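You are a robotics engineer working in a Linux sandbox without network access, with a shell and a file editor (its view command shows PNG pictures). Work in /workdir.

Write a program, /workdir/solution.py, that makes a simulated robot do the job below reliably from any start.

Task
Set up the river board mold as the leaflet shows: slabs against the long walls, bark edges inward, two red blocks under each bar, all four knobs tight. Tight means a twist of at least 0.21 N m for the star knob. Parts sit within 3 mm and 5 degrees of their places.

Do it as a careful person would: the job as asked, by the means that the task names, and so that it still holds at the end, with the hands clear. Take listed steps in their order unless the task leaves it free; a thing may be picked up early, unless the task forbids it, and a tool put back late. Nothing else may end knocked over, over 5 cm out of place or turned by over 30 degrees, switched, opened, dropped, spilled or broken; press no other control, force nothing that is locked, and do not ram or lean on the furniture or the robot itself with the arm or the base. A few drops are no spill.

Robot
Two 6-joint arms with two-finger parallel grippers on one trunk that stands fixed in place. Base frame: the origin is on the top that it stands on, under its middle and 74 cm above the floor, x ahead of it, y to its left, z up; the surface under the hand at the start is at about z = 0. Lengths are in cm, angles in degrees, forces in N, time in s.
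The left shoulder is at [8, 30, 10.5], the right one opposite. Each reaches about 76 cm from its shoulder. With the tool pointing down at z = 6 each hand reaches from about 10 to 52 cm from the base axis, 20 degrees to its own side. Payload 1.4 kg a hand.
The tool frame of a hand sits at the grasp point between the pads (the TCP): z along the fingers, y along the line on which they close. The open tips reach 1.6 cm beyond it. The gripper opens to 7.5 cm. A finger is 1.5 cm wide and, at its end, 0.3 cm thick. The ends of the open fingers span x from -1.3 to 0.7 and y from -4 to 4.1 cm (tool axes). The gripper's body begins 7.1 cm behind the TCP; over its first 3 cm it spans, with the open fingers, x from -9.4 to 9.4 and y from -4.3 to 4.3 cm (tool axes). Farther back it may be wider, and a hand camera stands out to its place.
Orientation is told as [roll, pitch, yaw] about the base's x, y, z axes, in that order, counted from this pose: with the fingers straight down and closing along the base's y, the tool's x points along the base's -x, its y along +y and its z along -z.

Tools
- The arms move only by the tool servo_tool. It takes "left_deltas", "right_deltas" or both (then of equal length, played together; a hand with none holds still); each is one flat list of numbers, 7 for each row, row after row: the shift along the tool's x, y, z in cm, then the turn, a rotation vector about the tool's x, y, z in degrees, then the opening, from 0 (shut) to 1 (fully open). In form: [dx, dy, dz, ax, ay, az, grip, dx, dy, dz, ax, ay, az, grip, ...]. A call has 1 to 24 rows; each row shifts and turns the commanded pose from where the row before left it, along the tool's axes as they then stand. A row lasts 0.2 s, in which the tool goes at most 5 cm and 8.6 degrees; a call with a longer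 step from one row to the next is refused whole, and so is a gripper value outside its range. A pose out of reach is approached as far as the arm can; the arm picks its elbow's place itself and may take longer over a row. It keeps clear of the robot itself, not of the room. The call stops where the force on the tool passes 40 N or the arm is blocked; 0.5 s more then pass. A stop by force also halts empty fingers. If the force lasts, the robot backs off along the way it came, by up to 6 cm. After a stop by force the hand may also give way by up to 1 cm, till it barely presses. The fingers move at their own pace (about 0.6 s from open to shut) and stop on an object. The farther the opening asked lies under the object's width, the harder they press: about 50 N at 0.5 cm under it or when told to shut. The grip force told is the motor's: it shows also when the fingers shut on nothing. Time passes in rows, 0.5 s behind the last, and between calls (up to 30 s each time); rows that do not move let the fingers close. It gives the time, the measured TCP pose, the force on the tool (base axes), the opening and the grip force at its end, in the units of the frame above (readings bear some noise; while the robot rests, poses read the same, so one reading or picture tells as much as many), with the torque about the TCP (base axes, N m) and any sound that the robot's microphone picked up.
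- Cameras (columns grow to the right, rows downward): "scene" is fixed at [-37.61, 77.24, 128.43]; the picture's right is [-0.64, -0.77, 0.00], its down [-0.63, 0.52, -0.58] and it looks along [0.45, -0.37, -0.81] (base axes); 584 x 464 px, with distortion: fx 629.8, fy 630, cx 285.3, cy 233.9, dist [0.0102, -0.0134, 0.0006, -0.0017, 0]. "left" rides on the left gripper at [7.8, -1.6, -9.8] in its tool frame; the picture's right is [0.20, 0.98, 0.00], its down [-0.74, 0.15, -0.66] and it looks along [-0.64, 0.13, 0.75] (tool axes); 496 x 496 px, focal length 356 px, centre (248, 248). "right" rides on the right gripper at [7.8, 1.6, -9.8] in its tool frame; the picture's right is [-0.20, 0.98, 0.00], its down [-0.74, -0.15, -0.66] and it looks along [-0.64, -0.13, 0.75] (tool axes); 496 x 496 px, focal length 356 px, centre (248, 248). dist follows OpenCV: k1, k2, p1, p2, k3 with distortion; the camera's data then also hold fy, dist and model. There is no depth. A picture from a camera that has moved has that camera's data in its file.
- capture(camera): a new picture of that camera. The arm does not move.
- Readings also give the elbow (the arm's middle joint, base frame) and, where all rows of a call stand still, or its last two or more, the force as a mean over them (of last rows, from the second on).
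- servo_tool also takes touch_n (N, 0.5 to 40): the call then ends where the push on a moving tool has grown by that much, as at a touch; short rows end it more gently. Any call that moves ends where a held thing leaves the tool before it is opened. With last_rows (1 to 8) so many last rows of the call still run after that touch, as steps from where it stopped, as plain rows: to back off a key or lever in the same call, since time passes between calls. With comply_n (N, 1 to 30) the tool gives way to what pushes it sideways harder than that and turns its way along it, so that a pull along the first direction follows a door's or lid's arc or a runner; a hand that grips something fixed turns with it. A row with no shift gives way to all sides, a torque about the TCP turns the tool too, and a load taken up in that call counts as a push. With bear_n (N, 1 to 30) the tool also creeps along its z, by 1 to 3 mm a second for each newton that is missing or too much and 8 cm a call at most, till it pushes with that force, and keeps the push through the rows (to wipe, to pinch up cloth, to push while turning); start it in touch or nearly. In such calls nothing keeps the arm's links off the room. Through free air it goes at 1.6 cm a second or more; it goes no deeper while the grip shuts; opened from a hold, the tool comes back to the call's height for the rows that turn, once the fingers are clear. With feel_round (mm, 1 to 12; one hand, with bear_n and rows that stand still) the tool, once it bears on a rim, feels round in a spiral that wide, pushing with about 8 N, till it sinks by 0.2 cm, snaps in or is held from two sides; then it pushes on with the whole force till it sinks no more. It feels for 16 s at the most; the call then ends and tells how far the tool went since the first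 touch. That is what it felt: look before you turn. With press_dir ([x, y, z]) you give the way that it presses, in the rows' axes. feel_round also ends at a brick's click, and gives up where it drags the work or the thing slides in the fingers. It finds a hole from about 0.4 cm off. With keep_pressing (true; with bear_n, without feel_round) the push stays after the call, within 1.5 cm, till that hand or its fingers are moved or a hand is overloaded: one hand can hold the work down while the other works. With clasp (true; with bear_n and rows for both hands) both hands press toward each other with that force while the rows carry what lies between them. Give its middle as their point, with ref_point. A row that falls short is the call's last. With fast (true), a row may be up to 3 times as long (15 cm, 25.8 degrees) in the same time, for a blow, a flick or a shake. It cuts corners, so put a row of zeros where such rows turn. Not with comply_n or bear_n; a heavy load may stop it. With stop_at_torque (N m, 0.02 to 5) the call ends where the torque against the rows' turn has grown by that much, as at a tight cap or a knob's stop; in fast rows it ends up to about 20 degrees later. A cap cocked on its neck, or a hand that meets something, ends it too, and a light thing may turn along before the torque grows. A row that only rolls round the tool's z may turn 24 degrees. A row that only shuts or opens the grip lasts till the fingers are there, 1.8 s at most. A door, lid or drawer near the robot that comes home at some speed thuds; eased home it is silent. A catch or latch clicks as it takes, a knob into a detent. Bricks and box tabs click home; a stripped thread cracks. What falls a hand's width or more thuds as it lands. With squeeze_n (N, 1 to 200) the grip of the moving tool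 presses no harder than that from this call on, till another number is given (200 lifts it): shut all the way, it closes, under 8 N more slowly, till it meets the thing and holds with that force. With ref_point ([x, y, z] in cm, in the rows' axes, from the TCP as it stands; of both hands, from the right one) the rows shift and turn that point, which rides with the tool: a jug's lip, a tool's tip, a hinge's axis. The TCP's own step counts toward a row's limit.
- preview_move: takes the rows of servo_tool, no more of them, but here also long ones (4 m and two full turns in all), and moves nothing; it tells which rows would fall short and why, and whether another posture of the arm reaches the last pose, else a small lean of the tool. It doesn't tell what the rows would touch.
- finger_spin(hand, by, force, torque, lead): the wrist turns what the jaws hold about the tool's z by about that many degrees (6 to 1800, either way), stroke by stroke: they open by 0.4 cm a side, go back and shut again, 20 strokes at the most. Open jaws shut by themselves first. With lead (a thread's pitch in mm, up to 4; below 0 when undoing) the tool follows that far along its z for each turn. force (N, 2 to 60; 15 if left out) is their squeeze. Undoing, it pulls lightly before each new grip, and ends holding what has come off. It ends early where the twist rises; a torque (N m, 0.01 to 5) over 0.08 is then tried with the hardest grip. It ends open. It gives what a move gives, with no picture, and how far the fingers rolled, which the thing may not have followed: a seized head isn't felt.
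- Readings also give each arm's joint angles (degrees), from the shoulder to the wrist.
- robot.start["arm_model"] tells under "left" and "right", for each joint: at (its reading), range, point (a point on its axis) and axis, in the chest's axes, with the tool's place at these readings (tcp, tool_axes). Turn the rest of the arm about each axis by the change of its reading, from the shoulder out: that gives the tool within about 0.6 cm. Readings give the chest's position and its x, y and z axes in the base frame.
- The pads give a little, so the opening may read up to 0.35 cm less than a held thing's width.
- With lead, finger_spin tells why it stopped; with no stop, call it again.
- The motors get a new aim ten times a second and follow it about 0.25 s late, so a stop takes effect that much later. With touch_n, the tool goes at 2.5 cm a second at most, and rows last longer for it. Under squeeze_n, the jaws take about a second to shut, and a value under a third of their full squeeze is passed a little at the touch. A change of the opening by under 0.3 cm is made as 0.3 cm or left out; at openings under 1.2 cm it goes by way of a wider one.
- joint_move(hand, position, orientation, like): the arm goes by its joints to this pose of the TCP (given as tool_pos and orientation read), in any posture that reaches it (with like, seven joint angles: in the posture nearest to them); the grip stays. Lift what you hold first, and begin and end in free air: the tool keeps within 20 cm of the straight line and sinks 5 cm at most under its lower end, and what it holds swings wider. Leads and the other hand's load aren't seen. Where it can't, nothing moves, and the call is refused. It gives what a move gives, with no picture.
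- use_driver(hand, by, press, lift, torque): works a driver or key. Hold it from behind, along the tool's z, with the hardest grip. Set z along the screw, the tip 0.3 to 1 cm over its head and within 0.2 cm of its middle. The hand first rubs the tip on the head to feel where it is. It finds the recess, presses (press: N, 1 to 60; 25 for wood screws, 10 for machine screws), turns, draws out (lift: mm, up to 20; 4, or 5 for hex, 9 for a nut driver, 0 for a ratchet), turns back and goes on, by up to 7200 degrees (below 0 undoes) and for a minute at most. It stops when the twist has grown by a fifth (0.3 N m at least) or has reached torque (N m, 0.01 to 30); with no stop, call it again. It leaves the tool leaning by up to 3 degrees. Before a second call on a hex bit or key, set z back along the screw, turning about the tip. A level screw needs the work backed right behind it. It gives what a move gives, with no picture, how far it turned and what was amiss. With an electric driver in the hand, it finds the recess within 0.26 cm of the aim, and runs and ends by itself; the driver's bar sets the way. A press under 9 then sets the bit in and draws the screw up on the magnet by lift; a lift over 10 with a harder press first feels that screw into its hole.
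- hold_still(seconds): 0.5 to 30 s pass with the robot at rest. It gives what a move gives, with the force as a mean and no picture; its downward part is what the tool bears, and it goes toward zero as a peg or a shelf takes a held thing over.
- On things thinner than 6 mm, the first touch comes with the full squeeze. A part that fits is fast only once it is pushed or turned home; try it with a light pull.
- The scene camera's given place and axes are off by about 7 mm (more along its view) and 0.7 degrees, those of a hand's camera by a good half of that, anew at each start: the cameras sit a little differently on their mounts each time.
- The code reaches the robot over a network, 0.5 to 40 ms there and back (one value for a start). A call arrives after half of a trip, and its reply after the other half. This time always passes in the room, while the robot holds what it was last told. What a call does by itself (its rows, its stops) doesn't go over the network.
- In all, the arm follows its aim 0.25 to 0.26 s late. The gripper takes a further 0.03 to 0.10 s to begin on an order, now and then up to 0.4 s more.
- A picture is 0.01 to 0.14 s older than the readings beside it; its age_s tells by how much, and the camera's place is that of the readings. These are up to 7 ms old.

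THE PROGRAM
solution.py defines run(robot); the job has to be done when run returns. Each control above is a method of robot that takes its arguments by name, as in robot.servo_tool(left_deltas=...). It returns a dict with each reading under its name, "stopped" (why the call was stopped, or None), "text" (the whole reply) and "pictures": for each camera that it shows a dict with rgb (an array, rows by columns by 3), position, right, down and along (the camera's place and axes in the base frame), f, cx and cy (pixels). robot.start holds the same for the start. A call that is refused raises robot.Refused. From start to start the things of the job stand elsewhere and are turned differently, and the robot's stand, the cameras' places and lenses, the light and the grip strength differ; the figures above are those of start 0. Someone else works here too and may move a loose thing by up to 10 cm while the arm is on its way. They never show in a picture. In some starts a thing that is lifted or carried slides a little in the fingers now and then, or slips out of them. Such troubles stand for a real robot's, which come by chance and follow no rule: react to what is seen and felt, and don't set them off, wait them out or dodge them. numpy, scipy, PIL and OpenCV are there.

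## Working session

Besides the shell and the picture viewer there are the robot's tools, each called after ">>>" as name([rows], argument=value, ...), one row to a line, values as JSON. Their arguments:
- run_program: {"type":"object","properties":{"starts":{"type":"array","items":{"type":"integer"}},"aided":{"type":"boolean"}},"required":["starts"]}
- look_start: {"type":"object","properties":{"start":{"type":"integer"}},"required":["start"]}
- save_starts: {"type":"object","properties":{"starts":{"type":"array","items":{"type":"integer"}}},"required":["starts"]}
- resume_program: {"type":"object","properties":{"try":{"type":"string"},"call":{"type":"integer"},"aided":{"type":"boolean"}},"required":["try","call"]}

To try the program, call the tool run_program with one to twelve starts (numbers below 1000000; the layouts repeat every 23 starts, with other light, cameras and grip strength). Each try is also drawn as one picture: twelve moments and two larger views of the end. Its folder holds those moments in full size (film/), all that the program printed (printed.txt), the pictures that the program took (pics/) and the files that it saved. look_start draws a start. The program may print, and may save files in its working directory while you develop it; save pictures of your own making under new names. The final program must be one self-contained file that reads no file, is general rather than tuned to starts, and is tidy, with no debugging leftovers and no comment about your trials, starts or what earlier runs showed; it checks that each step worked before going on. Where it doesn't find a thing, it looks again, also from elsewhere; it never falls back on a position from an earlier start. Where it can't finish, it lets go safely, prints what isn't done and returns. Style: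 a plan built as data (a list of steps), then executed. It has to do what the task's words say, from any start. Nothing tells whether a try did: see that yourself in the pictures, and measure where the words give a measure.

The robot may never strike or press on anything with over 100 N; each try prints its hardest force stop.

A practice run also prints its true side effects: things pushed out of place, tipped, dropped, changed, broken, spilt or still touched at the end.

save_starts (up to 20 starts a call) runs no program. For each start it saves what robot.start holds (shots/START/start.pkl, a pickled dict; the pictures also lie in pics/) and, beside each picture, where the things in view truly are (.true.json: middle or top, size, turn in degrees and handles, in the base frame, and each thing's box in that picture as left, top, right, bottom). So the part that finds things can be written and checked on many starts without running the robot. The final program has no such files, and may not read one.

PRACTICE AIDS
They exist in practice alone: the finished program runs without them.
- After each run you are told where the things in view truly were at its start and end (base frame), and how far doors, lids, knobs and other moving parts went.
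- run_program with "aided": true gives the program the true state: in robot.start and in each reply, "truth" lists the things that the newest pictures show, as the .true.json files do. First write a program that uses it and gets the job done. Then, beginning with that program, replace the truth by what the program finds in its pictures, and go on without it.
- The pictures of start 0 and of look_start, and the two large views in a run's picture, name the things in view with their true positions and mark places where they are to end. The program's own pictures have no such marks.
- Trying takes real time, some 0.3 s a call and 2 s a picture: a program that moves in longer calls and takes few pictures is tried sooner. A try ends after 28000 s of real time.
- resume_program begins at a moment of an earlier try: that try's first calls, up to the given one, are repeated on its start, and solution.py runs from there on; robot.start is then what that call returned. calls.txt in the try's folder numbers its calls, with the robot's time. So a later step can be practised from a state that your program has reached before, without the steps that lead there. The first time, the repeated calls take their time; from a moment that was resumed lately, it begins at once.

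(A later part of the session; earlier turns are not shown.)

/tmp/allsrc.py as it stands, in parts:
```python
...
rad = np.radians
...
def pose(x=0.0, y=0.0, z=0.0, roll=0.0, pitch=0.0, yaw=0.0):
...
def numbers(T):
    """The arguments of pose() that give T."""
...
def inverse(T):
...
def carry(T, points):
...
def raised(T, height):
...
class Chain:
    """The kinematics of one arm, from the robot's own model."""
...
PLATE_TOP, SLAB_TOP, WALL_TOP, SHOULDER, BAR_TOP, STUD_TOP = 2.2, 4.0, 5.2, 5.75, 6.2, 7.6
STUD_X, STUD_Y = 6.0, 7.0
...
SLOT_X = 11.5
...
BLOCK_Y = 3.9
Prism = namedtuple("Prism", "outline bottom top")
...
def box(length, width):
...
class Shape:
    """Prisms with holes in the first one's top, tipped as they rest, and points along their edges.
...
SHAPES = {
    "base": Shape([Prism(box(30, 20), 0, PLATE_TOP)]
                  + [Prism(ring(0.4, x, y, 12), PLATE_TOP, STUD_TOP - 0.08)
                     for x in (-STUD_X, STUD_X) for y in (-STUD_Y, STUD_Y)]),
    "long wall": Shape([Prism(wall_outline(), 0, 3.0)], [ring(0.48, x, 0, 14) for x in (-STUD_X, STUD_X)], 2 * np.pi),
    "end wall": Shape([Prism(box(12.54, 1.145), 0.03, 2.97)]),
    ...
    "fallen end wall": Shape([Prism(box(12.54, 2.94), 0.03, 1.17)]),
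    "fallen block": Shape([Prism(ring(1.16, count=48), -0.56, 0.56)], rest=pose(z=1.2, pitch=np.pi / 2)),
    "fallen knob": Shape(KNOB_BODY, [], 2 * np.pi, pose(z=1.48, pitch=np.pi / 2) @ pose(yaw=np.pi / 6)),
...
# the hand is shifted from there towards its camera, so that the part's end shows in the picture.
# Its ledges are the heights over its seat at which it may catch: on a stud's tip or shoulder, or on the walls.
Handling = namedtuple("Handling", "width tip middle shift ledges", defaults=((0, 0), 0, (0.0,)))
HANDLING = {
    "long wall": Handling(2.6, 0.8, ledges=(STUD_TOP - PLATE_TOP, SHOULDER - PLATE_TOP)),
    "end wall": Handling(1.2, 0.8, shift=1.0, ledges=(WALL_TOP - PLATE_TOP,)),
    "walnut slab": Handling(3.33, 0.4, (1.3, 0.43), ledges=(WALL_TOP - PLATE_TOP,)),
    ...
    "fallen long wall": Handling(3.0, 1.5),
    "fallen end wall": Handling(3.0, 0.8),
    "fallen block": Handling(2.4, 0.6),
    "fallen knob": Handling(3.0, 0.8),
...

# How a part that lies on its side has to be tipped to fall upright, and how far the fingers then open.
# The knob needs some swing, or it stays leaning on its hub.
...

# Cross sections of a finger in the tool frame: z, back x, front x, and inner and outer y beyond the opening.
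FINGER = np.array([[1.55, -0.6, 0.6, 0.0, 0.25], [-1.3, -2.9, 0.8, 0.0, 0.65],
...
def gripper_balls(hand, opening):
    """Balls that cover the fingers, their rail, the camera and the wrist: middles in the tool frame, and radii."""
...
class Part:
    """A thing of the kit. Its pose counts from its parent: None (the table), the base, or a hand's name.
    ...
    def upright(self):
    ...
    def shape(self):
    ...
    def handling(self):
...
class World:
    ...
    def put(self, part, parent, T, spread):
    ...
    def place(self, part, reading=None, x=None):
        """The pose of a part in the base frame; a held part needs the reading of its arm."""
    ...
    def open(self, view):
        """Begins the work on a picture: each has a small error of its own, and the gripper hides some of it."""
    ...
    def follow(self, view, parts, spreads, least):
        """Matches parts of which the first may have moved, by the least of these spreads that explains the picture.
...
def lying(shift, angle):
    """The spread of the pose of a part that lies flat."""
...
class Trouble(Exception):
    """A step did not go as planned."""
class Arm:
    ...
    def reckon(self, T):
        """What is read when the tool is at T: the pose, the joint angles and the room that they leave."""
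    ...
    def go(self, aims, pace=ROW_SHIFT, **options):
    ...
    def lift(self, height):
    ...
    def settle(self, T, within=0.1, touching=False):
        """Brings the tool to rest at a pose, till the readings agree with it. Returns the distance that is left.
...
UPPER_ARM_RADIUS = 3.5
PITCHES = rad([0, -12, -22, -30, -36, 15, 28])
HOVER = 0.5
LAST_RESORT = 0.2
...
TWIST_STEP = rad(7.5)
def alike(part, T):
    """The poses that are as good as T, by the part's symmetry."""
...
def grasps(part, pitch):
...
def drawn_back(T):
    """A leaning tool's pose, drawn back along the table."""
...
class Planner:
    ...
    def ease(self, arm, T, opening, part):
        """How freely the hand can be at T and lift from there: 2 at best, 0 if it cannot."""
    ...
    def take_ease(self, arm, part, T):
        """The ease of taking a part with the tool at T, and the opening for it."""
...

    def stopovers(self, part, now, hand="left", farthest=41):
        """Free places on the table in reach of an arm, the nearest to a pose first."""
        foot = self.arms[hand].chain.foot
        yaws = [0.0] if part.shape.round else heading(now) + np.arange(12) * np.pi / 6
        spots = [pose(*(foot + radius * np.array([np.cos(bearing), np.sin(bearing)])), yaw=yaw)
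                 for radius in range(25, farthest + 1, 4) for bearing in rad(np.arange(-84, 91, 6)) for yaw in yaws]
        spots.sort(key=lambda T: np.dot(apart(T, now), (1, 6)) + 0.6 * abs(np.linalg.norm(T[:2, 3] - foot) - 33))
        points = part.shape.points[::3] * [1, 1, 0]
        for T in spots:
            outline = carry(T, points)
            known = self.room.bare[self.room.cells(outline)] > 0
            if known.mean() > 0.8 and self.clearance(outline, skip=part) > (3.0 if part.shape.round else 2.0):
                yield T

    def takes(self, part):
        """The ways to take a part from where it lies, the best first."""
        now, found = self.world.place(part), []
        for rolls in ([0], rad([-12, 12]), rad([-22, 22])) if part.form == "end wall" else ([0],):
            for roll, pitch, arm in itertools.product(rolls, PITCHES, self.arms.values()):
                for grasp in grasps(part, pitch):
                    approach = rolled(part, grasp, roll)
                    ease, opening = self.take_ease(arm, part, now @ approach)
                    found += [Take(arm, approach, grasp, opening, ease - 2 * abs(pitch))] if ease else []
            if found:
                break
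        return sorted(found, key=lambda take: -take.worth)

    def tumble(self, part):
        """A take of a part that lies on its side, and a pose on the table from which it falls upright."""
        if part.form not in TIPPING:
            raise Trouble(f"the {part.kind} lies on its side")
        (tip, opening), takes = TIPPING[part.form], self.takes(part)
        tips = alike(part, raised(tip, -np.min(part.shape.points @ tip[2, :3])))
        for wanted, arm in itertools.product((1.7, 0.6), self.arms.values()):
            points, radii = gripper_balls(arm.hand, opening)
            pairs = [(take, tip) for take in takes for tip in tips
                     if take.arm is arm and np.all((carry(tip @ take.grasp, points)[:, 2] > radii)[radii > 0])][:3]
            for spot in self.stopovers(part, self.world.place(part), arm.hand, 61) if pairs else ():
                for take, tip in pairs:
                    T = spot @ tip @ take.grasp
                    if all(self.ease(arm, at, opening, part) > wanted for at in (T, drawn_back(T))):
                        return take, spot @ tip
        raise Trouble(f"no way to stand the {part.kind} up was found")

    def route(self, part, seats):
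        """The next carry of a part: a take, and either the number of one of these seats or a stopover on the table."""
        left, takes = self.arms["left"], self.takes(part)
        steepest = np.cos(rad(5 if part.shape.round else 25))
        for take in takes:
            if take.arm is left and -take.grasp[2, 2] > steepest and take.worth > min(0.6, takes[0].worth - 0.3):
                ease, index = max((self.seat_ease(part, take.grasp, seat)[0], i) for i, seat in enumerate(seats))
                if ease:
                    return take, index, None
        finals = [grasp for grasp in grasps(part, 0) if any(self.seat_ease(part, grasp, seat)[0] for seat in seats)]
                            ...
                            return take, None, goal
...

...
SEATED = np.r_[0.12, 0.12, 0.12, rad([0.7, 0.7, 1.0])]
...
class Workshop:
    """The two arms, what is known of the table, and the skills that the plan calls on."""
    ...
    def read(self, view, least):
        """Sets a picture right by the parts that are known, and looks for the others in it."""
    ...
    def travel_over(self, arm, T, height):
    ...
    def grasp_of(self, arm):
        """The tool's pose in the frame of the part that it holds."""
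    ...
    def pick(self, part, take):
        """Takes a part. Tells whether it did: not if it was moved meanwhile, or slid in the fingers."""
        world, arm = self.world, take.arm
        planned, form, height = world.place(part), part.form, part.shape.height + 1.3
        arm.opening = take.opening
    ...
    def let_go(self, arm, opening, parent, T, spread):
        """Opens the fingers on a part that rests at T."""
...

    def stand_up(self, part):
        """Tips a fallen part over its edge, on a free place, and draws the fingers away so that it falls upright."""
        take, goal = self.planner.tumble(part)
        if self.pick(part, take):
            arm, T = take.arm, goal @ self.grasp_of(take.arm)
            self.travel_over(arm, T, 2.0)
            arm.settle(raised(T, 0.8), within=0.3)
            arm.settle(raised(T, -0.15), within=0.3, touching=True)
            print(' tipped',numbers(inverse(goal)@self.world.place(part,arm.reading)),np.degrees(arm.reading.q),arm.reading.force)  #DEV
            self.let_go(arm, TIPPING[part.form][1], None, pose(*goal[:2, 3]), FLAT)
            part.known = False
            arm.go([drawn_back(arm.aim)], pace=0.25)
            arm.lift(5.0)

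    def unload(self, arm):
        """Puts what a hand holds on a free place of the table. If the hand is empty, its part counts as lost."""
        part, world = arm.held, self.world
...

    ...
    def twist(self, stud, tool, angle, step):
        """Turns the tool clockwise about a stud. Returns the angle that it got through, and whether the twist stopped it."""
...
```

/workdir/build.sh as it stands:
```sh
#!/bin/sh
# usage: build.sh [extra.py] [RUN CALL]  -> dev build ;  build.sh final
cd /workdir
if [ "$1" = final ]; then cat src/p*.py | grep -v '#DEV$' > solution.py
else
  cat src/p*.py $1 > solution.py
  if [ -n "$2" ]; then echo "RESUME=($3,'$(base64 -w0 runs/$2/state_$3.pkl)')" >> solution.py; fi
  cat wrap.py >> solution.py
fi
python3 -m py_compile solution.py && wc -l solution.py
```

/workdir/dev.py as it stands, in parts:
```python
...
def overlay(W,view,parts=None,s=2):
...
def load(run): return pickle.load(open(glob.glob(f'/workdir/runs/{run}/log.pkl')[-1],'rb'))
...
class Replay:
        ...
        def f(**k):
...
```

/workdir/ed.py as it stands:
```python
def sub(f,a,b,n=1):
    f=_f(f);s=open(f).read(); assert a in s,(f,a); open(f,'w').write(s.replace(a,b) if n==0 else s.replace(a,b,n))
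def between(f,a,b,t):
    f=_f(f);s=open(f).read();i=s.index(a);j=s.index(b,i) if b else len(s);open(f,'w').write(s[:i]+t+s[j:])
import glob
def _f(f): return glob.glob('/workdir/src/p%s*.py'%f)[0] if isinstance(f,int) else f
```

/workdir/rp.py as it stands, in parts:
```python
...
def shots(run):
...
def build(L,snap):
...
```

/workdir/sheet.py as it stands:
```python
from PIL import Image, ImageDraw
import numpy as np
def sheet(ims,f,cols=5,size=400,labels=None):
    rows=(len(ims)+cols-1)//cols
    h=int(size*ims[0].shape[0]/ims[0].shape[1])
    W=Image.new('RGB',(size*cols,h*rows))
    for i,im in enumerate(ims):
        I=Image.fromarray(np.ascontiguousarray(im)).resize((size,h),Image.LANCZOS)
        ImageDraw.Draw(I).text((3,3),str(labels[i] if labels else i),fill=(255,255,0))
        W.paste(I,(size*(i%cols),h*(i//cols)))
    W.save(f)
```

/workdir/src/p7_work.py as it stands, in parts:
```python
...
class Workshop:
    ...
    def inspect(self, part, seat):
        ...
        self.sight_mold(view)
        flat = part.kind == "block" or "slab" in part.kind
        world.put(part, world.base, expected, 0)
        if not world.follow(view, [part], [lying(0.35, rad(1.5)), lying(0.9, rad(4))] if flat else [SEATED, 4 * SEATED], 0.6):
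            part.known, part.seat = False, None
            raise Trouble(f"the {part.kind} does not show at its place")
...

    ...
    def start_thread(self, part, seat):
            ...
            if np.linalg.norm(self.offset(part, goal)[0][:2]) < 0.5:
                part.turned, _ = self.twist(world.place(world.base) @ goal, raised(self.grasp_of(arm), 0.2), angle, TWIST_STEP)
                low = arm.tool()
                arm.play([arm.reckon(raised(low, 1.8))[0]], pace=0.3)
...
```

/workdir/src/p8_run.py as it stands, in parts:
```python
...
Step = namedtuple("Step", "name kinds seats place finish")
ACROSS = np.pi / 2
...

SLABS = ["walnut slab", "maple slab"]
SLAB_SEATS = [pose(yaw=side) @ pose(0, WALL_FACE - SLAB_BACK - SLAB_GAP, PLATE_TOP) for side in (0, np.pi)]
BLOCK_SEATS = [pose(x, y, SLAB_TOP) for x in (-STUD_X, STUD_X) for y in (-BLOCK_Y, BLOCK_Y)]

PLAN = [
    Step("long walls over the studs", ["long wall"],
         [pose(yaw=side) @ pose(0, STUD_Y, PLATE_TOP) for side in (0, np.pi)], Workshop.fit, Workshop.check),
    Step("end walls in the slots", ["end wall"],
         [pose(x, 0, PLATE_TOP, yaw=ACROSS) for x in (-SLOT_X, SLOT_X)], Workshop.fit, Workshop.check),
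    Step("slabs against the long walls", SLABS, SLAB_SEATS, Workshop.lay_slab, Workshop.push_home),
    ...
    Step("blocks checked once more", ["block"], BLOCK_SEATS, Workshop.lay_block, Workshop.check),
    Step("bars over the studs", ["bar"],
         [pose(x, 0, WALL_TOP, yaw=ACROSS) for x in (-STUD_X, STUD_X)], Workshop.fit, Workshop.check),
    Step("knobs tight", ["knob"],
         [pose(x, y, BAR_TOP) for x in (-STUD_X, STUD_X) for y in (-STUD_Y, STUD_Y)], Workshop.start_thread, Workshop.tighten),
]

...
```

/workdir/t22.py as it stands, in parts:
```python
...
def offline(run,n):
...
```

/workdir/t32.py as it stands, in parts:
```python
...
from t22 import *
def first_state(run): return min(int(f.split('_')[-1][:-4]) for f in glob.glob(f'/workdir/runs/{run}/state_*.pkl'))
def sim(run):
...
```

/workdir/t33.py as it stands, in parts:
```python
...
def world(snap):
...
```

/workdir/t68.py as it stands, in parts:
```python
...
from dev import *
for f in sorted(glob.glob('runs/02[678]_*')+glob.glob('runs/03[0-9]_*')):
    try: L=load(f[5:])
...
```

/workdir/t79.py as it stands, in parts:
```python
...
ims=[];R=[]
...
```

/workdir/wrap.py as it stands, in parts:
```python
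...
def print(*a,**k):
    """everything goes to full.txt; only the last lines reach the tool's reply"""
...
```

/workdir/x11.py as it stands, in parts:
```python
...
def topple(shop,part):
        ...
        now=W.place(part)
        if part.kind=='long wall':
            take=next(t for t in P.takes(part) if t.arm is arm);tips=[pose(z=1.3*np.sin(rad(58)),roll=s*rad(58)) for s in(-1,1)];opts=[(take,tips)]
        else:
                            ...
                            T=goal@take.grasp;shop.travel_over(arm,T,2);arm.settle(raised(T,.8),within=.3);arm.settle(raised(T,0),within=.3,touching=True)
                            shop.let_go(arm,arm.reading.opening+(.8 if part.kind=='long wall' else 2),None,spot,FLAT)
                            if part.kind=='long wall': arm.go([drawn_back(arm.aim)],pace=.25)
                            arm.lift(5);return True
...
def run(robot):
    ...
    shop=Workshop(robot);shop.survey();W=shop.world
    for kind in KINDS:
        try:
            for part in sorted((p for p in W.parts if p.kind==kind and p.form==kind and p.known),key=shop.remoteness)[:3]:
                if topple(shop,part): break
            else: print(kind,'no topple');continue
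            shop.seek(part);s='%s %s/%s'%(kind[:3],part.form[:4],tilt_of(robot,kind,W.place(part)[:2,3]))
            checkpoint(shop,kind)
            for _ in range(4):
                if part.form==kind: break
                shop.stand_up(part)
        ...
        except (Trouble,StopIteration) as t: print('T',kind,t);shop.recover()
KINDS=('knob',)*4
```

```bash
cd /workdir && cp -r src src_bak7 && python3 - <<'E'
from ed import *
sub(2,'''    "fallen block": Shape(''','''    "upended end wall": Shape([Prism(box(2.94, 1.145), 0.03, 12.57)]),
    "fallen block": Shape(''')
sub(2,'''# Its ledges are the heights over its seat at which it may catch: on a stud's tip or shoulder, or on the walls.
Handling = namedtuple("Handling", "width tip middle shift ledges", defaults=((0, 0), 0, (0.0,)))
''','''# Its ledges are the heights over its seat at which it may catch: on a stud's tip or shoulder, or on the walls.
# The pitches are the angles in degrees by which the hand may lean along it.
Handling = namedtuple("Handling", "width tip middle shift ledges pitches",
                      defaults=((0, 0), 0, (0.0,), (0, -12, -22, -30, -36, 15, 28)))
''')
sub(2,'''    "fallen end wall": Handling(3.0, 0.8),
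''','''    "fallen end wall": Handling(3.0, 0.35, shift=-4.8, pitches=(28, 20)),
    "upended end wall": Handling(1.2, 10.3, pitches=(-62, -70)),
''')
between(2,'# How a part that lies on its side','# Cross sections of a finger','''# How a part that lies on its side has to be tipped, how far the fingers then open, and the form that it comes to.
# The knob needs some swing, or it stays leaning on its hub. An end wall is too flat to be tipped over its edge:
# it is first stood on its end, where it can be taken by its faces.
Tipping = namedtuple("Tipping", "pose opening form")
TIPPING = {
    "fallen long wall": Tipping(pose(roll=rad(62)), 3.4, "long wall"),
    "fallen end wall": Tipping(pose(pitch=np.pi / 2, yaw=np.pi / 2) @ pose(z=-0.6), 5.8, "upended end wall"),
    "upended end wall": Tipping(pose(pitch=np.pi / 2) @ pose(z=-6.3), 4.2, "end wall"),
    "fallen block": Tipping(pose(pitch=rad(36)), 5.0, "block"),
    "fallen knob": Tipping(pose(z=0.45, pitch=rad(-32)), 5.8, "knob"),
    "leaning knob": Tipping(pose(pitch=rad(-38)), 5.8, "knob"),
}

''')
sub(6,'''PITCHES = rad([0, -12, -22, -30, -36, 15, 28])
''','')
sub(6,'itertools.product(rolls, PITCHES, self.arms.values())','itertools.product(rolls, rad(part.handling.pitches), self.arms.values())')
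between(6,'    def tumble(','    def route(','''    def takeable(self, form, T):
        """Whether either hand could easily take a part of this form at T."""
        part = Part(form, None)
        return any(self.take_ease(arm, part, T @ grasp)[0] > 1.0 for arm in self.arms.values()
                   for pitch in rad(part.handling.pitches) for grasp in grasps(part, pitch))

    def tumble(self, part):
        """A take of a part that is not upright, a free place, and the pose over that place in which to let it go."""
        (tip, opening, form), takes = TIPPING[part.form], self.takes(part)
        tips = alike(part, raised(tip, -np.min(part.shape.points @ tip[2, :3])))
        for wanted, arm in itertools.product((1.7, 0.6), self.arms.values()):
            points, radii = gripper_balls(arm.hand, opening)
            pairs = [(take, tip) for take in takes for tip in tips
                     if take.arm is arm and np.all((carry(tip @ take.grasp, points)[:, 2] > radii)[radii > 0])][:3]
            for spot in self.stopovers(part, self.world.place(part), arm.hand, 61, form) if pairs else ():
                for take, tip in pairs:
                    T = spot @ tip @ take.grasp
                    if all(self.ease(arm, at, opening, part) > wanted for at in (T, drawn_back(T))):
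                        if form == part.kind or self.takeable(form, spot):
                            return take, spot, tip
        raise Trouble(f"no way to stand the {part.kind} up was found")

''')
E
python3 - <<'E'
from dev import *
st=pickle.load(open('shots/0/start.pkl','rb'));print(np.degrees(Chain(st,'left').limits).T)
E
```

```text
[[-148.  -88.    2.  -88.    2. -118.]
 [ 173.  118.  175.   88.  178.  118.]]
```

```bash
cd /workdir && python3 - <<'E'
from ed import *
sub(6,'''    def stopovers(self, part, now, hand="left", farthest=41):
        """Free places on the table in reach of an arm, the nearest to a pose first."""
''','''    def stopovers(self, part, now, hand="left", farthest=41, form=None):
        """Free places on the table for a part (in this form) in reach of an arm, the nearest to a pose first."""
''')
sub(6,"points = part.shape.points[::3] * [1, 1, 0]\n        for T in spots:","points = SHAPES[form or part.form].points[::3] * [1, 1, 0]\n        for T in spots:")
between(7,'    def stand_up(','    def unload(','''    def stand_up(self, part):
        """Tips a fallen part over its edge, on a free place, and draws the fingers away so that it falls upright."""
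        take, spot, tip = self.planner.tumble(part)
        if self.pick(part, take):
            arm, T = take.arm, spot @ tip @ self.grasp_of(take.arm)
            self.travel_over(arm, T, 2.0)
            arm.settle(raised(T, 0.8), within=0.3)
            arm.settle(raised(T, -0.15), within=0.3, touching=True)
            print(' tipped',numbers(inverse(spot@tip)@self.world.place(part,arm.reading)),np.degrees(arm.reading.q),arm.reading.force)  #DEV
            _, opening, part.form = TIPPING[part.form]
            self.let_go(arm, opening, None, spot, lying(0.3, rad(2)))
            part.known = not part.upright
            arm.go([drawn_back(arm.aim)], pace=0.25)
            arm.lift(5.0)

''')
sub(7,"world.place(part), part.form, part.shape.height + 1.3","world.place(part), part.form, min(part.shape.height, 3.0) + 1.3")
E
cat > t86.py <<'E'
from t22 import *
import dev
for run in sys.argv[1:]:
    S=offline(run,min(int(f.split('_')[-1][:-4]) for f in glob.glob(f'runs/{run}/state_*.pkl')));W=S.world;P=S.planner
    for part in [p for p in W.parts if p.kind=='end wall']:
      T0=W.place(part)
      for yaw in (0,60,120):
        part.form='fallen end wall';W.put(part,None,T0@pose(yaw=rad(yaw)),0);t=time.time()
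        s='%s %s'%(run,numbers(W.place(part))[[0,1,5]])
        try:
            for _ in range(2):
                take,spot,tip=P.tumble(part)
                q=take.arm.reckon(W.place(part)@take.grasp)[1];q2=take.arm.reckon(spot@tip@take.grasp)[1]
                s+=' | %s %s -> %s %s'%(take.arm.hand,np.degrees(q).round(),numbers(spot)[[0,1]].round(),np.degrees(q2).round())
                part.form=TIPPING[part.form].form;W.put(part,None,spot,0)
        except Trouble as e: s+=' '+str(e)
        print(s,'%.1fs'%(time.time()-t))
      part.form=part.kind;W.put(part,None,T0,0)
E
timeout 550 python3 t86.py 045_start92 045_start93 045_start101
```

```text
045_start92 [12.74 54.63  2.34] | left [-98.  34.  94.  74.  77.  25.] -> [15. 58.] [-94. -35. 147.  17.  50. -38.] | left [-44.  -2. 120.  62. 154.  83.] -> [15. 58.] [-94.  39.  84.  77.  75.  29.] 0.7s
045_start92 [12.74 54.63 -2.89] | left [-116.    1.  137.   46.   65.   69.] -> [15. 58.] [-48. -31. 146.  18. 139.  26.] | left [-100.   -7.  124.   54.   31.  -89.] -> [15. 58.] [-108.    3.  134.   43.   65.   78.] 0.6s
045_start92 [12.74 54.63 -1.85] | left [-75.  39.  82.  78.  93.  -8.] -> [13. 62.] [-50.  -1. 124.  40. 162.  65.] | left [-97. -20. 139.  12.  47. -41.] -> [13. 62.] [-109.   14.  121.   46.   65.   76.] 0.7s
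045_start92 [41.41 71.89  0.11] no way to stand the end wall up was found 0.1s
045_start92 [41.41 71.89  1.16] no way to stand the end wall up was found 0.1s
045_start92 [41.41 71.89  2.21] no way to stand the end wall up was found 0.1s
045_start93 [34.04 73.01  0.17] no way to stand the end wall up was found 0.1s
045_start93 [34.04 73.01  1.21] no way to stand the end wall up was found 0.1s
045_start93 [34.04 73.01  2.26] no way to stand the end wall up was found 0.1s
045_start93 [39.65 66.77  0.14] no way to stand the end wall up was found 0.1s
045_start93 [39.65 66.77  1.19] no way to stand the end wall up was found 0.1s
045_start93 [39.65 66.77  2.24] no way to stand the end wall up was found 0.1s
045_start101 [27.96 72.77  2.47] | left [-44.  51.  60.  71. 112. -82.] -> [24. 71.] [-73.  -1. 135. -23.  72.  -8.] | left [-48.  40.  64.  82. 154.  97.] -> [27. 66.] [-84.  31.  98.  52.  65.  88.] 0.9s
045_start101 [27.96 72.77 -2.77] no way to stand the end wall up was found 0.1s
045_start101 [27.96 72.77 -1.72] no way to stand the end wall up was found 0.1s
045_start101 [41.2  68.31  1.15] no way to stand the end wall up was found 0.1s
045_start101 [41.2  68.31  2.2 ] no way to stand the end wall up was found 0.1s
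045_start101 [41.2  68.31 -3.04] no way to stand the end wall up was found 0.1s
```

```bash
cd /workdir && python3 - <<'E'
from ed import *
sub(2,'''    "upended end wall": Shape([Prism(box(2.94, 1.145), 0.03, 12.57)]),
''','''    "end wall laid out": Shape([Prism(box(12.54, 2.94), 0.03, 1.17)]),
    "end wall on end": Shape([Prism(box(2.94, 1.145), 0.03, 12.57)]),
''')
sub(2,'''    "fallen end wall": Handling(3.0, 0.35, shift=-4.8, pitches=(28, 20)),
    "upended end wall": Handling(1.2, 10.3, pitches=(-62, -70)),
''','''    "fallen end wall": Handling(3.0, 0.3),
    "end wall laid out": Handling(3.0, 0.3, shift=-4.8, pitches=(28, 20)),
    "end wall on end": Handling(1.2, 10.3, pitches=(-62, -70)),
''')
sub(2,'''# it is first stood on its end, where it can be taken by its faces.''','''# it is laid out in easy reach and stood on its end, where it can be taken by its faces.''')
sub(2,'''    "fallen end wall": Tipping(pose(pitch=np.pi / 2, yaw=np.pi / 2) @ pose(z=-0.6), 5.8, "upended end wall"),
    "upended end wall": Tipping(''','''    "fallen end wall": Tipping(pose(), 5.8, "end wall laid out"),
    "end wall laid out": Tipping(pose(pitch=np.pi / 2, yaw=np.pi / 2) @ pose(z=-0.6), 5.8, "end wall on end"),
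    "end wall on end": Tipping(''')
E
sed -i 's/range(2):/range(3):/; s/for yaw in (0,60,120)/for yaw in (0,80)/' t86.py; timeout 550 python3 t86.py 045_start92 045_start93 045_start101 045_start95 | cut -c1-330
```

```text
045_start92 [12.74 54.63  2.34] | left [-83.   6. 122.  51.  93.  44.] -> [14. 54.] [-80.   5. 124.  50.  93.  46.] | left [-97.  32.  97.  72.  76.  27.] -> [15. 58.] [-93. -35. 147.  16.  50. -38.] | left [-44.  -2. 120.  62. 154.  83.] -> [15. 58.] [-94.  39.  84.  77.  75.  29.] 1.3s
045_start92 [12.74 54.63 -2.54] | left [-69.   8. 120.  51.  93. -43.] -> [15. 58.] [-67.  15. 111.  53.  93. -41.] | left [-59.  41.  78.  78. 101. -31.] -> [15. 58.] [-40. -11. 133.  42. 162.  66.] | left [-96. -27. 141.  24.  41. -51.] -> [15. 58.] [-107.   10.  125.   49.   65.   67.] 1.1s
045_start92 [41.41 71.89  0.11] | left [-53.  52.  52.  53.  71. -51.] -> [41. 69.] [-53.  61.  35.  75.  63. -83.] | left [-64.  59.  45.  74.  73.  84.] -> [41. 69.] [-62.  23. 101.  -1.  41. -36.] | left [-35.  29.  85.  22. 143.  32.] -> [41. 69.] [-67.  59.  47.  73.  65.  82.] 1.9s
045_start92 [41.41 71.89  1.51] | left [-48.  61.  35.  65. 106.  28.] -> [16. 61.] [-69.   8. 119.  36. 109.  37.] | left [-86.  49.  64.  83.  83.  22.] -> [16. 61.] [-99. -13. 136.  17.  29. -57.] | left [-50. -13. 132.  22. 146.  38.] -> [16. 61.] [-96.  40.  82.  75.  71.  40.] 4.5s
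045_start93 [34.04 73.01  0.17] | left [-59.  50.  56.  59.  75. -47.] -> [17. 65.] [-75.  20. 105.  46.  72. -64.] | left [-96.  18. 113.  47.  72.  94.] -> [17. 65.] [-97.  13. 108.  52.  22. -83.] | left [-55. -14. 145. -15. 132.  18.] -> [16. 61.] [-89.  43.  73.  78.  79.  39.] 2.0s
045_start93 [34.04 73.01  1.56] | left [-57.  62.  33.  74.  98.  32.] -> [16. 61.] [-73.  15. 111.  46. 100.  46.] | left [-86.  48.  66.  82.  81.  32.] -> [16. 61.] [-98. -15. 140.  10.  30. -42.] | left [-49. -10. 130.  27. 148.  52.] -> [16. 61.] [-96.  39.  84.  74.  70.  50.] 2.5s
045_start93 [39.65 66.77  0.14] | left [-47.  55.  47.  69.  84. -38.] -> [16. 61.] [-71.  15. 110.  49.  81. -62.] | left [-103.   15.  122.   46.   64.   84.] -> [16. 61.] [-97.   6. 111.  61.  30. -88.] | left [-56. -24. 144.   5. 127.  22.] -> [16. 61.] [-98.  34.  93.  68.  68.  57.] 1.5s
045_start93 [39.65 66.77  1.54] | left [-48.  55.  47.  69.  99.  40.] -> [16. 61.] [-73.  15. 111.  45. 100.  45.] | left [-86.  49.  65.  83.  81.  31.] -> [16. 61.] [-98. -13. 138.  13.  29. -45.] | left [-49. -11. 131.  24. 147.  49.] -> [16. 61.] [-96.  40.  83.  75.  70.  49.] 1.9s
045_start101 [27.96 72.77  2.47] | left [-68.  55.  47.  77.  93.  75.] -> [29. 69.] [-65.  45.  66.  69.  93.  77.] | left [-41.  46.  70.  68. 112. -78.] -> [29. 69.] [-49.   1. 133. -21. 122.  13.] | left [-77.  31.  78.  63.  31. -80.] -> [29. 69.] [-82.  38.  86.  56.  65.  90.] 1.3s
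045_start101 [27.96 72.77 -2.42] | left [-62.  49.  58.  62.  88. -20.] -> [24. 71.] [-65.  41.  71.  60.  83. -52.] | left [-84.  28. 100.  46.  74. 109.] -> [24. 71.] [-50.   6. 126. -12. 139.  23.] | left [-84.  17. 106.  18.  28. -48.] -> [24. 71.] [-85.  48.  65.  71.  73.  77.] 1.8s
045_start101 [41.2  68.31  1.15] | left [-45.  40.  76.  35. 102.  19.] -> [46. 59.] [-41.  43.  70.  53.  65. -61.] | left [-53.  39.  81.  54.  73. 104.] -> [46. 59.] [-54.  30.  87.  34.  26. -58.] | left [-24.  13. 119. -16. 131.  18.] -> [23. 67.] [-86.  43.  74.  70.  74.  70.] 5.4s
045_start101 [41.2  68.31  2.54] | left [-57.  68.  26.  86.  77.  90.] -> [39. 60.] [-53.  40.  78.  61.  77.  94.] | left [-61.  42.  77.  63.  73.  85.] -> [39. 60.] [-35.  -1. 136. -24. 112.   8.] | left [-59.  41.  62.  83.  31. -96.] -> [42. 63.] [-62.  53.  59.  71.  65.  84.] 1.5s
045_start95 [15.81 65.77  3.05] | left [-81.  24.  99.  55.  93.  94.] -> [17. 65.] [-78.  23. 100.  54.  93.  97.] | left [-98.  30.  99.  55.  65.  75.] -> [17. 65.] [-64. -19. 142.  -6. 110.  10.] | left [ -92.   25.   86.   81.   32. -106.] -> [17. 65.] [-98.  30.  99.  56.  65.  75.] 1.2s
045_start95 [15.81 65.77 -1.84] | left [-74.  34.  83.  60.  93.   1.] -> [ 9. 63.] [-79.  24. 100.  54.  93. -34.] | left [-112.   -3.  142.   27.   67.  115.] -> [ 9. 63.] [-59.  -7. 126.  32. 151.  60.] | left [-104.  -16.  135.   16.   42.  -39.] -> [ 9. 63.] [-114.   18.  116.   49.   65.   80.] 1.7s
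045_start95 [36.16 69.36  2.99] | left [-51.  55.  45.  71.  82. -59.] -> [31. 72.] [-59.  55.  45.  79.  80. -97.] | left [-42.  57.  50.  75. 112. -80.] -> [29. 69.] [-49.   1. 133. -23. 122.  12.] | left [-77.  31.  77.  62.  31. -81.] -> [35. 70.] [-73.  41.  81.  52.  65.  99.] 2.0s
045_start95 [36.16 69.36 -1.9 ] | left [-52.  54.  48.  64.  96.  19.] -> [35. 70.] [-53.  54.  48.  72.  81. -71.] | left [-71.  48.  64.  65.  72.  90.] -> [35. 70.] [-46.   8. 125. -24. 115.   9.] | left [-69.  46.  52.  77.  31. -86.] -> [35. 70.] [-74.  50.  65.  65.  65.  87.] 1.5s
```

```bash
cd /workdir && python3 - <<'E'
s=open('x11.py').read()
s=s.replace("if part.kind=='long wall':\n            take=next(t for t in P.takes(part) if t.arm is arm);tips=[pose(z=1.3*np.sin(rad(58)),roll=s*rad(58)) for s in(-1,1)];opts=[(take,tips)]",
"if part.kind=='end wall':\n            take=next(t for t in P.takes(part) if t.arm is arm);tips=[pose(z=.6*np.sin(rad(35)),roll=s*rad(35)) for s in(-1,1)];opts=[(take,tips)]")
s=s.replace("(.8 if part.kind=='long wall' else 2)","2").replace("if part.kind=='long wall': arm.go","if part.kind=='end wall': arm.go")
s=s.replace("for _ in range(4):","for _ in range(8):").replace("if part.form==kind: break","if part.form==kind and part.known: break").replace("part.form[:4]","part.form.replace(kind,'')").replace("KINDS=('knob',)*4","KINDS=('end wall',)*2")
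s=s.replace("sorted((p for p in W.parts if p.kind==kind and p.form==kind and p.known),key=shop.remoteness)[:3]","[[p for p in W.parts if p.kind==kind][N]]").replace("for kind in KINDS:","for N,kind in enumerate(KINDS):")
open('x13.py','w').write(s)
E
./build.sh x13.py
```

```text
1971 solution.py
```

>>> run_program(starts=[92,93], aided=true)

```text
start 92: the program ran to its end; ended at 360 s after 214 calls; force stops 0; side effects: none; picture: runs/046_start92/film.png
truly, at the start (base frame, cm): mold base middle [34.3, 31.3, 3.8], turned -9.0 degrees; long white wall middle [40.1, 49.8, 1.5], turned -1.0 degrees; yellow end wall middle [12.4, 55.2, 1.5], turned -136.0 degrees; clamp bar middle [40.6, 63.4, 0.5], turned -98.0 degrees; long white wall middle [38.4, 56.7, 1.5], turned 0.0 degrees; yellow end wall middle [41.0, 72.5, 1.5], turned -83.0 degrees; clamp bar middle [37.0, -4.3, 0.5], turned 91.0 degrees; dark walnut slab middle [42.8, 12.7, 0.9], turned -178.0 degrees; pale maple slab middle [34.6, 2.2, 0.9], turned -179.0 degrees; red block middle [11.8, 1.2, 0.6], turned -50.0 degrees; red block middle [19.7, -2.1, 0.6], turned 27.0 degrees; red block middle [37.9, -14.1, 0.6], turned -108.0 degrees; red block middle [49.2, -5.6, 0.6], turned -107.0 degrees; star knob middle [24.9, 76.4, 1.0], turned 14.0 degrees; star knob middle [25.9, 71.1, 1.0], turned 168.0 degrees; star knob middle [24.4, -15.7, 1.0], turned -61.0 degrees
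truly, at the end (base frame, cm): 
survey 17 [-0.2  0.   0.3  0.2 -1.5  7.8] | end fallen /90 >  laid out/90 >  on end/90 > /179 | end fallen /? >  laid out/? >  on end/? > /? | calls 215 pics 43 real 445 robot 410

start 93: the program ran to its end; ended at 347 s after 212 calls; force stops 0; side effects: none; picture: runs/046_start93/film.png
truly, at the start (base frame, cm): mold base middle [31.7, 29.6, 3.8], turned -86.0 degrees; long white wall middle [31.4, 50.7, 1.5], turned -1.0 degrees; yellow end wall middle [32.6, 72.9, 1.5], turned -81.0 degrees; clamp bar middle [35.3, 61.8, 0.5], turned -86.0 degrees; long white wall middle [37.7, 56.3, 1.5], turned 5.0 degrees; yellow end wall middle [39.5, 66.8, 1.5], turned -82.0 degrees; clamp bar middle [37.7, -3.7, 0.5], turned -88.0 degrees; dark walnut slab middle [31.9, 9.4, 0.9], turned -180.0 degrees; pale maple slab middle [35.0, 2.6, 0.9], turned 180.0 degrees; red block middle [20.9, -6.3, 0.6], turned 102.0 degrees; red block middle [28.5, -14.6, 0.6], turned -113.0 degrees; red block middle [49.5, 3.7, 0.6], turned 85.0 degrees; red block middle [43.2, -15.1, 0.6], turned -48.0 degrees; star knob middle [23.0, 72.8, 1.0], turned -83.0 degrees; star knob middle [40.4, 80.3, 1.0], turned 66.0 degrees; star knob middle [11.8, -17.8, 1.0], turned -79.0 degrees
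truly, at the end (base frame, cm): mold base middle [31.7, 29.6, 3.8], turned -86.0 degrees; long white wall middle [31.4, 50.7, 1.5], turned -1.0 degrees; yellow end wall middle [9.9, 71.3, 1.5], turned 95.0 degrees; clamp bar middle [35.3, 61.8, 0.5], turned -86.0 degrees; long white wall middle [37.7, 56.3, 1.5], turned 5.0 degrees; yellow end wall middle [12.9, 62.1, 1.5], turned 66.0 degrees; clamp bar middle [37.7, -3.7, 0.5], turned -88.0 degrees; dark walnut slab middle [31.9, 9.4, 0.9], turned -180.0 degrees; pale maple slab middle [35.0, 2.6, 0.9], turned 180.0 degrees; red block middle [20.9, -6.3, 0.6], turned 102.0 degrees; red block middle [28.5, -14.6, 0.6], turned -113.0 degrees; red block middle [49.5, 3.7, 0.6], turned 85.0 degrees; red block middle [43.2, -15.1, 0.6], turned -48.0 degrees; star knob middle [23.0, 72.8, 1.0], turned -83.0 degrees; star knob middle [40.4, 80.3, 1.0], turned 66.0 degrees; star knob middle [11.8, -17.8, 1.0], turned -79.0 degrees
survey 17 [-0.5 -0.3 -0.1  0.1 -1.1 -0.4] | end fallen /90 >  laid out/90 >  on end/90 > /0 | end fallen /90 >  laid out/90 >  on end/90 > /0 | calls 213 pics 43 real 418 robot 384
```

```bash
cd /workdir && grep -v "settle\|excess\|choose\|pic" runs/046_start92/full.txt | cut -c1-170 | tail -32; python3 - <<'E'
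from rp import *
L,S=shots('046_start92');ims=[];ks=list(range(len(S)-9,len(S)))[-8:]
for k in ks: W,v=build(L,S[k]);ims.append(overlay(W,v))
sheet(ims,'view/a.png',cols=4,size=400,labels=ks)
E
```

```text
   held [ 0.9 -0.1 -2.2 -0.6 -0.6 -0.2] 1.1
 == checkpoint 72 end wall t=137
   follow end wall 0.98 0.5
   follow end wall 0.98 0.075
   held [-0.1 -0.1 -1.8  0.8  0.1 -0.2] 2.9
 tipped [-0.1  0.   0.  -0.   0.   0. ] [-85.4  12.5 114.1  51.5  91.9  41.4] [ 0.1 -1.6  5.3]
   follow end wall 1.0 0.5
   follow end wall 1.0 0.075
   held [ -4.   -0.1  -4.4   0.2 -27.8  -0.6] 2.9
 tipped [-0.1  0.1 -0.1 -0.  -0.  -0. ] [-102.3  -30.5  143.5   20.8   43.5  -45.7] [-1.5 -0.1  2.2]
   follow end wall 1.0 0.5
   follow end wall 1.0 0.075
   held [-10.4  -0.1  -4.7  -0.4  68.6  -0.4] 1.12
 tipped [-0.2 -0.  -0.1 -0.  -0.  -0. ] [-97.   34.9  86.4  74.1  79.6  27.8] [-1.7  3.5  7.4]
end fallen /90 >  laid out/90 >  on end/90 > /179
   follow end wall 0.95 0.5
   follow end wall 1.0 0.075
   held [ 0.5 -0.  -2.6 -0.2 21.7 -0. ] 1.1
 == checkpoint 154 end wall t=260
   follow end wall 0.93 0.5
   follow end wall 0.98 0.075
   held [ 0.   0.  -1.9  0.5 -0.   0.4] 2.9
 tipped [ 0.1 -0.1  0.   0.   0.   0. ] [-84.4  26.5  93.8  57.8  92.6  60. ] [-0.2  2.2  4.4]
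   follow end wall 1.0 0.5
   follow end wall 1.0 0.075
   held [ -4.2   0.   -3.7   0.  -20.2   0.7] 2.9
 tipped [-0.1  0.  -0.1  0.   0.  -0. ] [-54.9  -5.3 132.6   4.6 152.6  29.9] [-0.3 -1.3  1.7]
   follow end wall 1.0 0.5
   follow end wall 1.0 0.075
   held [ -10.3   -0.    -4.8   -0.3  -71.  -179.9] 1.12
 tipped [ 0.1 -0.1 -0.1 -0.  -0.   0. ] [-97.2  41.2  73.6  74.8  76.8  46.4] [ 0.7 -5.1  0.6]
end fallen /? >  laid out/? >  on end/? > /?
```

View /workdir/view/a.png

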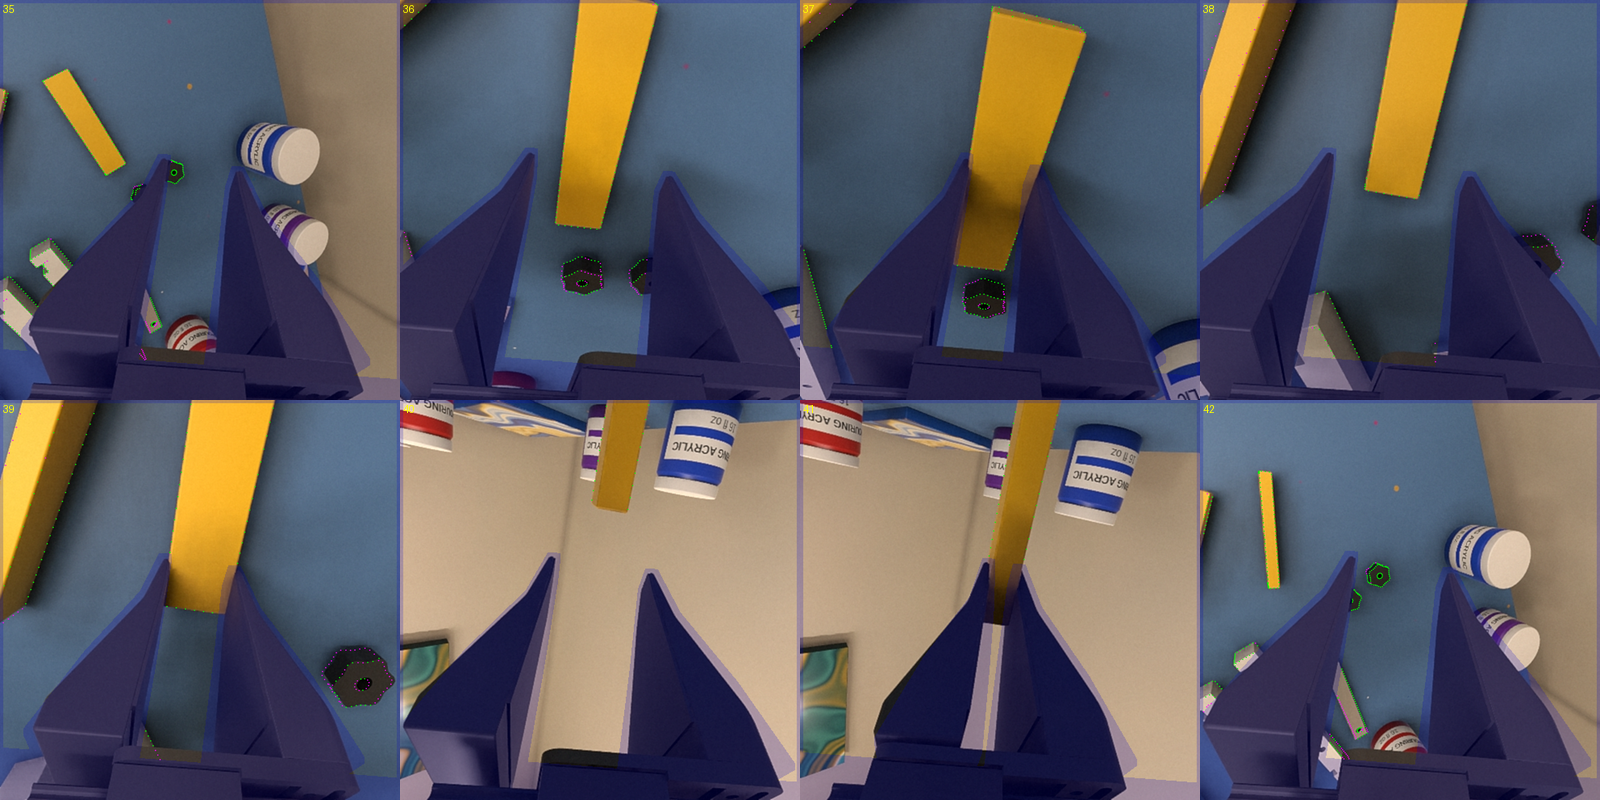

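```bash
cd /workdir && sed -i "s#glob.glob('runs/02\[678\]_\*')+glob.glob('runs/03\[0-9\]_\*')#glob.glob('runs/02[678]_*')+glob.glob('runs/03[045]_*')+glob.glob('runs/04[25]_*')#" t68.py && timeout 550 python3 t68.py; grep -l "does not show in the fingers\|not in the fingers\|SLID" runs/03[045]*/full.txt runs/04[25]*/full.txt | tr '\n' ' '
```

```text
027_start21 51 left grasp#0 w 0.0 after 95.7s from 0 at [33.01 36.13 11.04]
027_start4 404 left grasp#0 w 0.0 after 516.8s from 0 at [ 43.68 -11.5   12.49]
028_start43 518 left grasp#14 w 2.8 after 1.7s from [19.2  77.19  2.34] at [19.32 77.34  4.47]
030_start55 296 left grasp#8 w 3.8 after 2.2s from [28.22  5.15  2.16] at [28.38  5.12 10.5 ]
034_start60 691 left grasp#15 w 2.1 after 3.6s from [34.56 62.68  2.37] at [36.58 52.52 11.82]
034_start67 86 left grasp#2 w 2.6 after 2.2s from [30.32 49.03  2.25] at [29.52 50.79  8.71]
034_start77 56 left grasp#1 w 2.6 after 2.4s from [27.49 46.84  2.41] at [27.32 46.68 11.76]
035_start75 280 left grasp#8 w 3.6 after 1.1s from [38.09  1.68  2.22] at [37.94  1.86  4.19]
035_start78 261 left grasp#8 w 3.7 after 2.3s from [28.07  5.04  2.21] at [28.22  4.96 12.07]
035_start78 504 left grasp#16 w 2.1 after 1.4s from [21.39 61.03  1.94] at [21.38 60.95  3.82]
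042_start83 238 left grasp#7 w 3.5 after 2.9s from [34.15 15.6   1.99] at [34.37 15.56 11.79]
045_start93 256 left grasp#6 w 3.6 after 1.7s from [34.73  2.32  2.09] at [34.46  2.59  3.67]
045_start99 277 left grasp#7 w 3.7 after 2.8s from [43.96  2.47  1.89] at [44.67  8.59 13.24]
runs/030_start50/full.txt runs/034_start77/full.txt runs/035_start78/full.txt runs/042_start85/full.txt runs/045_start103/full.txt runs/045_start93/full.txt runs/045_start96/full.txt 
```

```bash
cd /workdir && python3 - <<'E'
from ed import *
sub(7,'''        if not world.follow(view, [part], [lying(0.35, rad(1.5)), lying(0.9, rad(4))] if flat else [SEATED, 4 * SEATED], 0.6):
''','''        if not world.follow(view, [part], spreads, 0.6):
''')
sub(7,'''        flat = part.kind == "block" or "slab" in part.kind
''','''        unguided = part.kind == "block" or "slab" in part.kind
        spreads = [lying(0.35, rad(1.5)), lying(0.9, rad(4))] if unguided else [SEATED, 4 * SEATED]
''')
sub(7,'''                part.turned, _ = self.twist(world.place(world.base) @ goal, raised(self.grasp_of(arm), 0.2), angle, TWIST_STEP)
''','''                stud = world.place(world.base) @ goal
                part.turned, _ = self.twist(stud, raised(self.grasp_of(arm), 0.2), angle, TWIST_STEP)
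''')
sub(8,'''    Step("knobs tight", ["knob"],
         [pose(x, y, BAR_TOP) for x in (-STUD_X, STUD_X) for y in (-STUD_Y, STUD_Y)], Workshop.start_thread, Workshop.tighten),
''','''    Step("knobs tight", ["knob"], KNOB_SEATS, Workshop.start_thread, Workshop.tighten),
''')
sub(8,'''SLABS = ["walnut slab", "maple slab"]
''','''SLABS = ["walnut slab", "maple slab"]
LONG_WALL_SEATS = [pose(yaw=side) @ pose(0, STUD_Y, PLATE_TOP) for side in (0, np.pi)]
END_WALL_SEATS = [pose(x, 0, PLATE_TOP, yaw=ACROSS) for x in (-SLOT_X, SLOT_X)]
''')
sub(8,'''for y in (-BLOCK_Y, BLOCK_Y)]
''','''for y in (-BLOCK_Y, BLOCK_Y)]
BAR_SEATS = [pose(x, 0, WALL_TOP, yaw=ACROSS) for x in (-STUD_X, STUD_X)]
KNOB_SEATS = [pose(x, y, BAR_TOP) for x in (-STUD_X, STUD_X) for y in (-STUD_Y, STUD_Y)]
''')
sub(8,'''["long wall"],
         [pose(yaw=side) @ pose(0, STUD_Y, PLATE_TOP) for side in (0, np.pi)], ''','["long wall"], LONG_WALL_SEATS, ')
sub(8,'''["end wall"],
         [pose(x, 0, PLATE_TOP, yaw=ACROSS) for x in (-SLOT_X, SLOT_X)], ''','["end wall"], END_WALL_SEATS, ')
sub(8,'''["bar"],
         [pose(x, 0, WALL_TOP, yaw=ACROSS) for x in (-STUD_X, STUD_X)], ''','["bar"], BAR_SEATS, ')
sub(7,'''"""Tips a fallen part over its edge, on a free place, and draws the fingers away so that it falls upright."""''','''"""Tips a fallen part into its next form on a free place, and draws the fingers away from it."""''')
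E
sed -n 1,30p src/p8_run.py; cp -r src src_bak8; ./build.sh
```

```text
# ---------------------------------------------------------------- the plan

# A step seats parts of these kinds: one skill gets a held part onto a seat, the other finishes and checks it.
Step = namedtuple("Step", "name kinds seats place finish")
ACROSS = np.pi / 2
TRIES = 5

SLABS = ["walnut slab", "maple slab"]
LONG_WALL_SEATS = [pose(yaw=side) @ pose(0, STUD_Y, PLATE_TOP) for side in (0, np.pi)]
END_WALL_SEATS = [pose(x, 0, PLATE_TOP, yaw=ACROSS) for x in (-SLOT_X, SLOT_X)]
SLAB_SEATS = [pose(yaw=side) @ pose(0, WALL_FACE - SLAB_BACK - SLAB_GAP, PLATE_TOP) for side in (0, np.pi)]
BLOCK_SEATS = [pose(x, y, SLAB_TOP) for x in (-STUD_X, STUD_X) for y in (-BLOCK_Y, BLOCK_Y)]
BAR_SEATS = [pose(x, 0, WALL_TOP, yaw=ACROSS) for x in (-STUD_X, STUD_X)]
KNOB_SEATS = [pose(x, y, BAR_TOP) for x in (-STUD_X, STUD_X) for y in (-STUD_Y, STUD_Y)]

PLAN = [
    Step("long walls over the studs", ["long wall"], LONG_WALL_SEATS, Workshop.fit, Workshop.check),
    Step("end walls in the slots", ["end wall"], END_WALL_SEATS, Workshop.fit, Workshop.check),
    Step("slabs against the long walls", SLABS, SLAB_SEATS, Workshop.lay_slab, Workshop.push_home),
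    Step("blocks on the slabs", ["block"], BLOCK_SEATS, Workshop.lay_block, Workshop.check),
    Step("slabs checked once more", SLABS, SLAB_SEATS, Workshop.lay_slab, Workshop.push_home),
    Step("blocks checked once more", ["block"], BLOCK_SEATS, Workshop.lay_block, Workshop.check),
    Step("bars over the studs", ["bar"], BAR_SEATS, Workshop.fit, Workshop.check),
    Step("knobs tight", ["knob"], KNOB_SEATS, Workshop.start_thread, Workshop.tighten),
]


def carry_out(shop, step):
    """Seats the parts of one step, the nearest first, and tries again after a trouble. Tells whether all sit."""
    parts = [part for part in shop.world.parts if part.kind in step.kinds]
1923 solution.py
```

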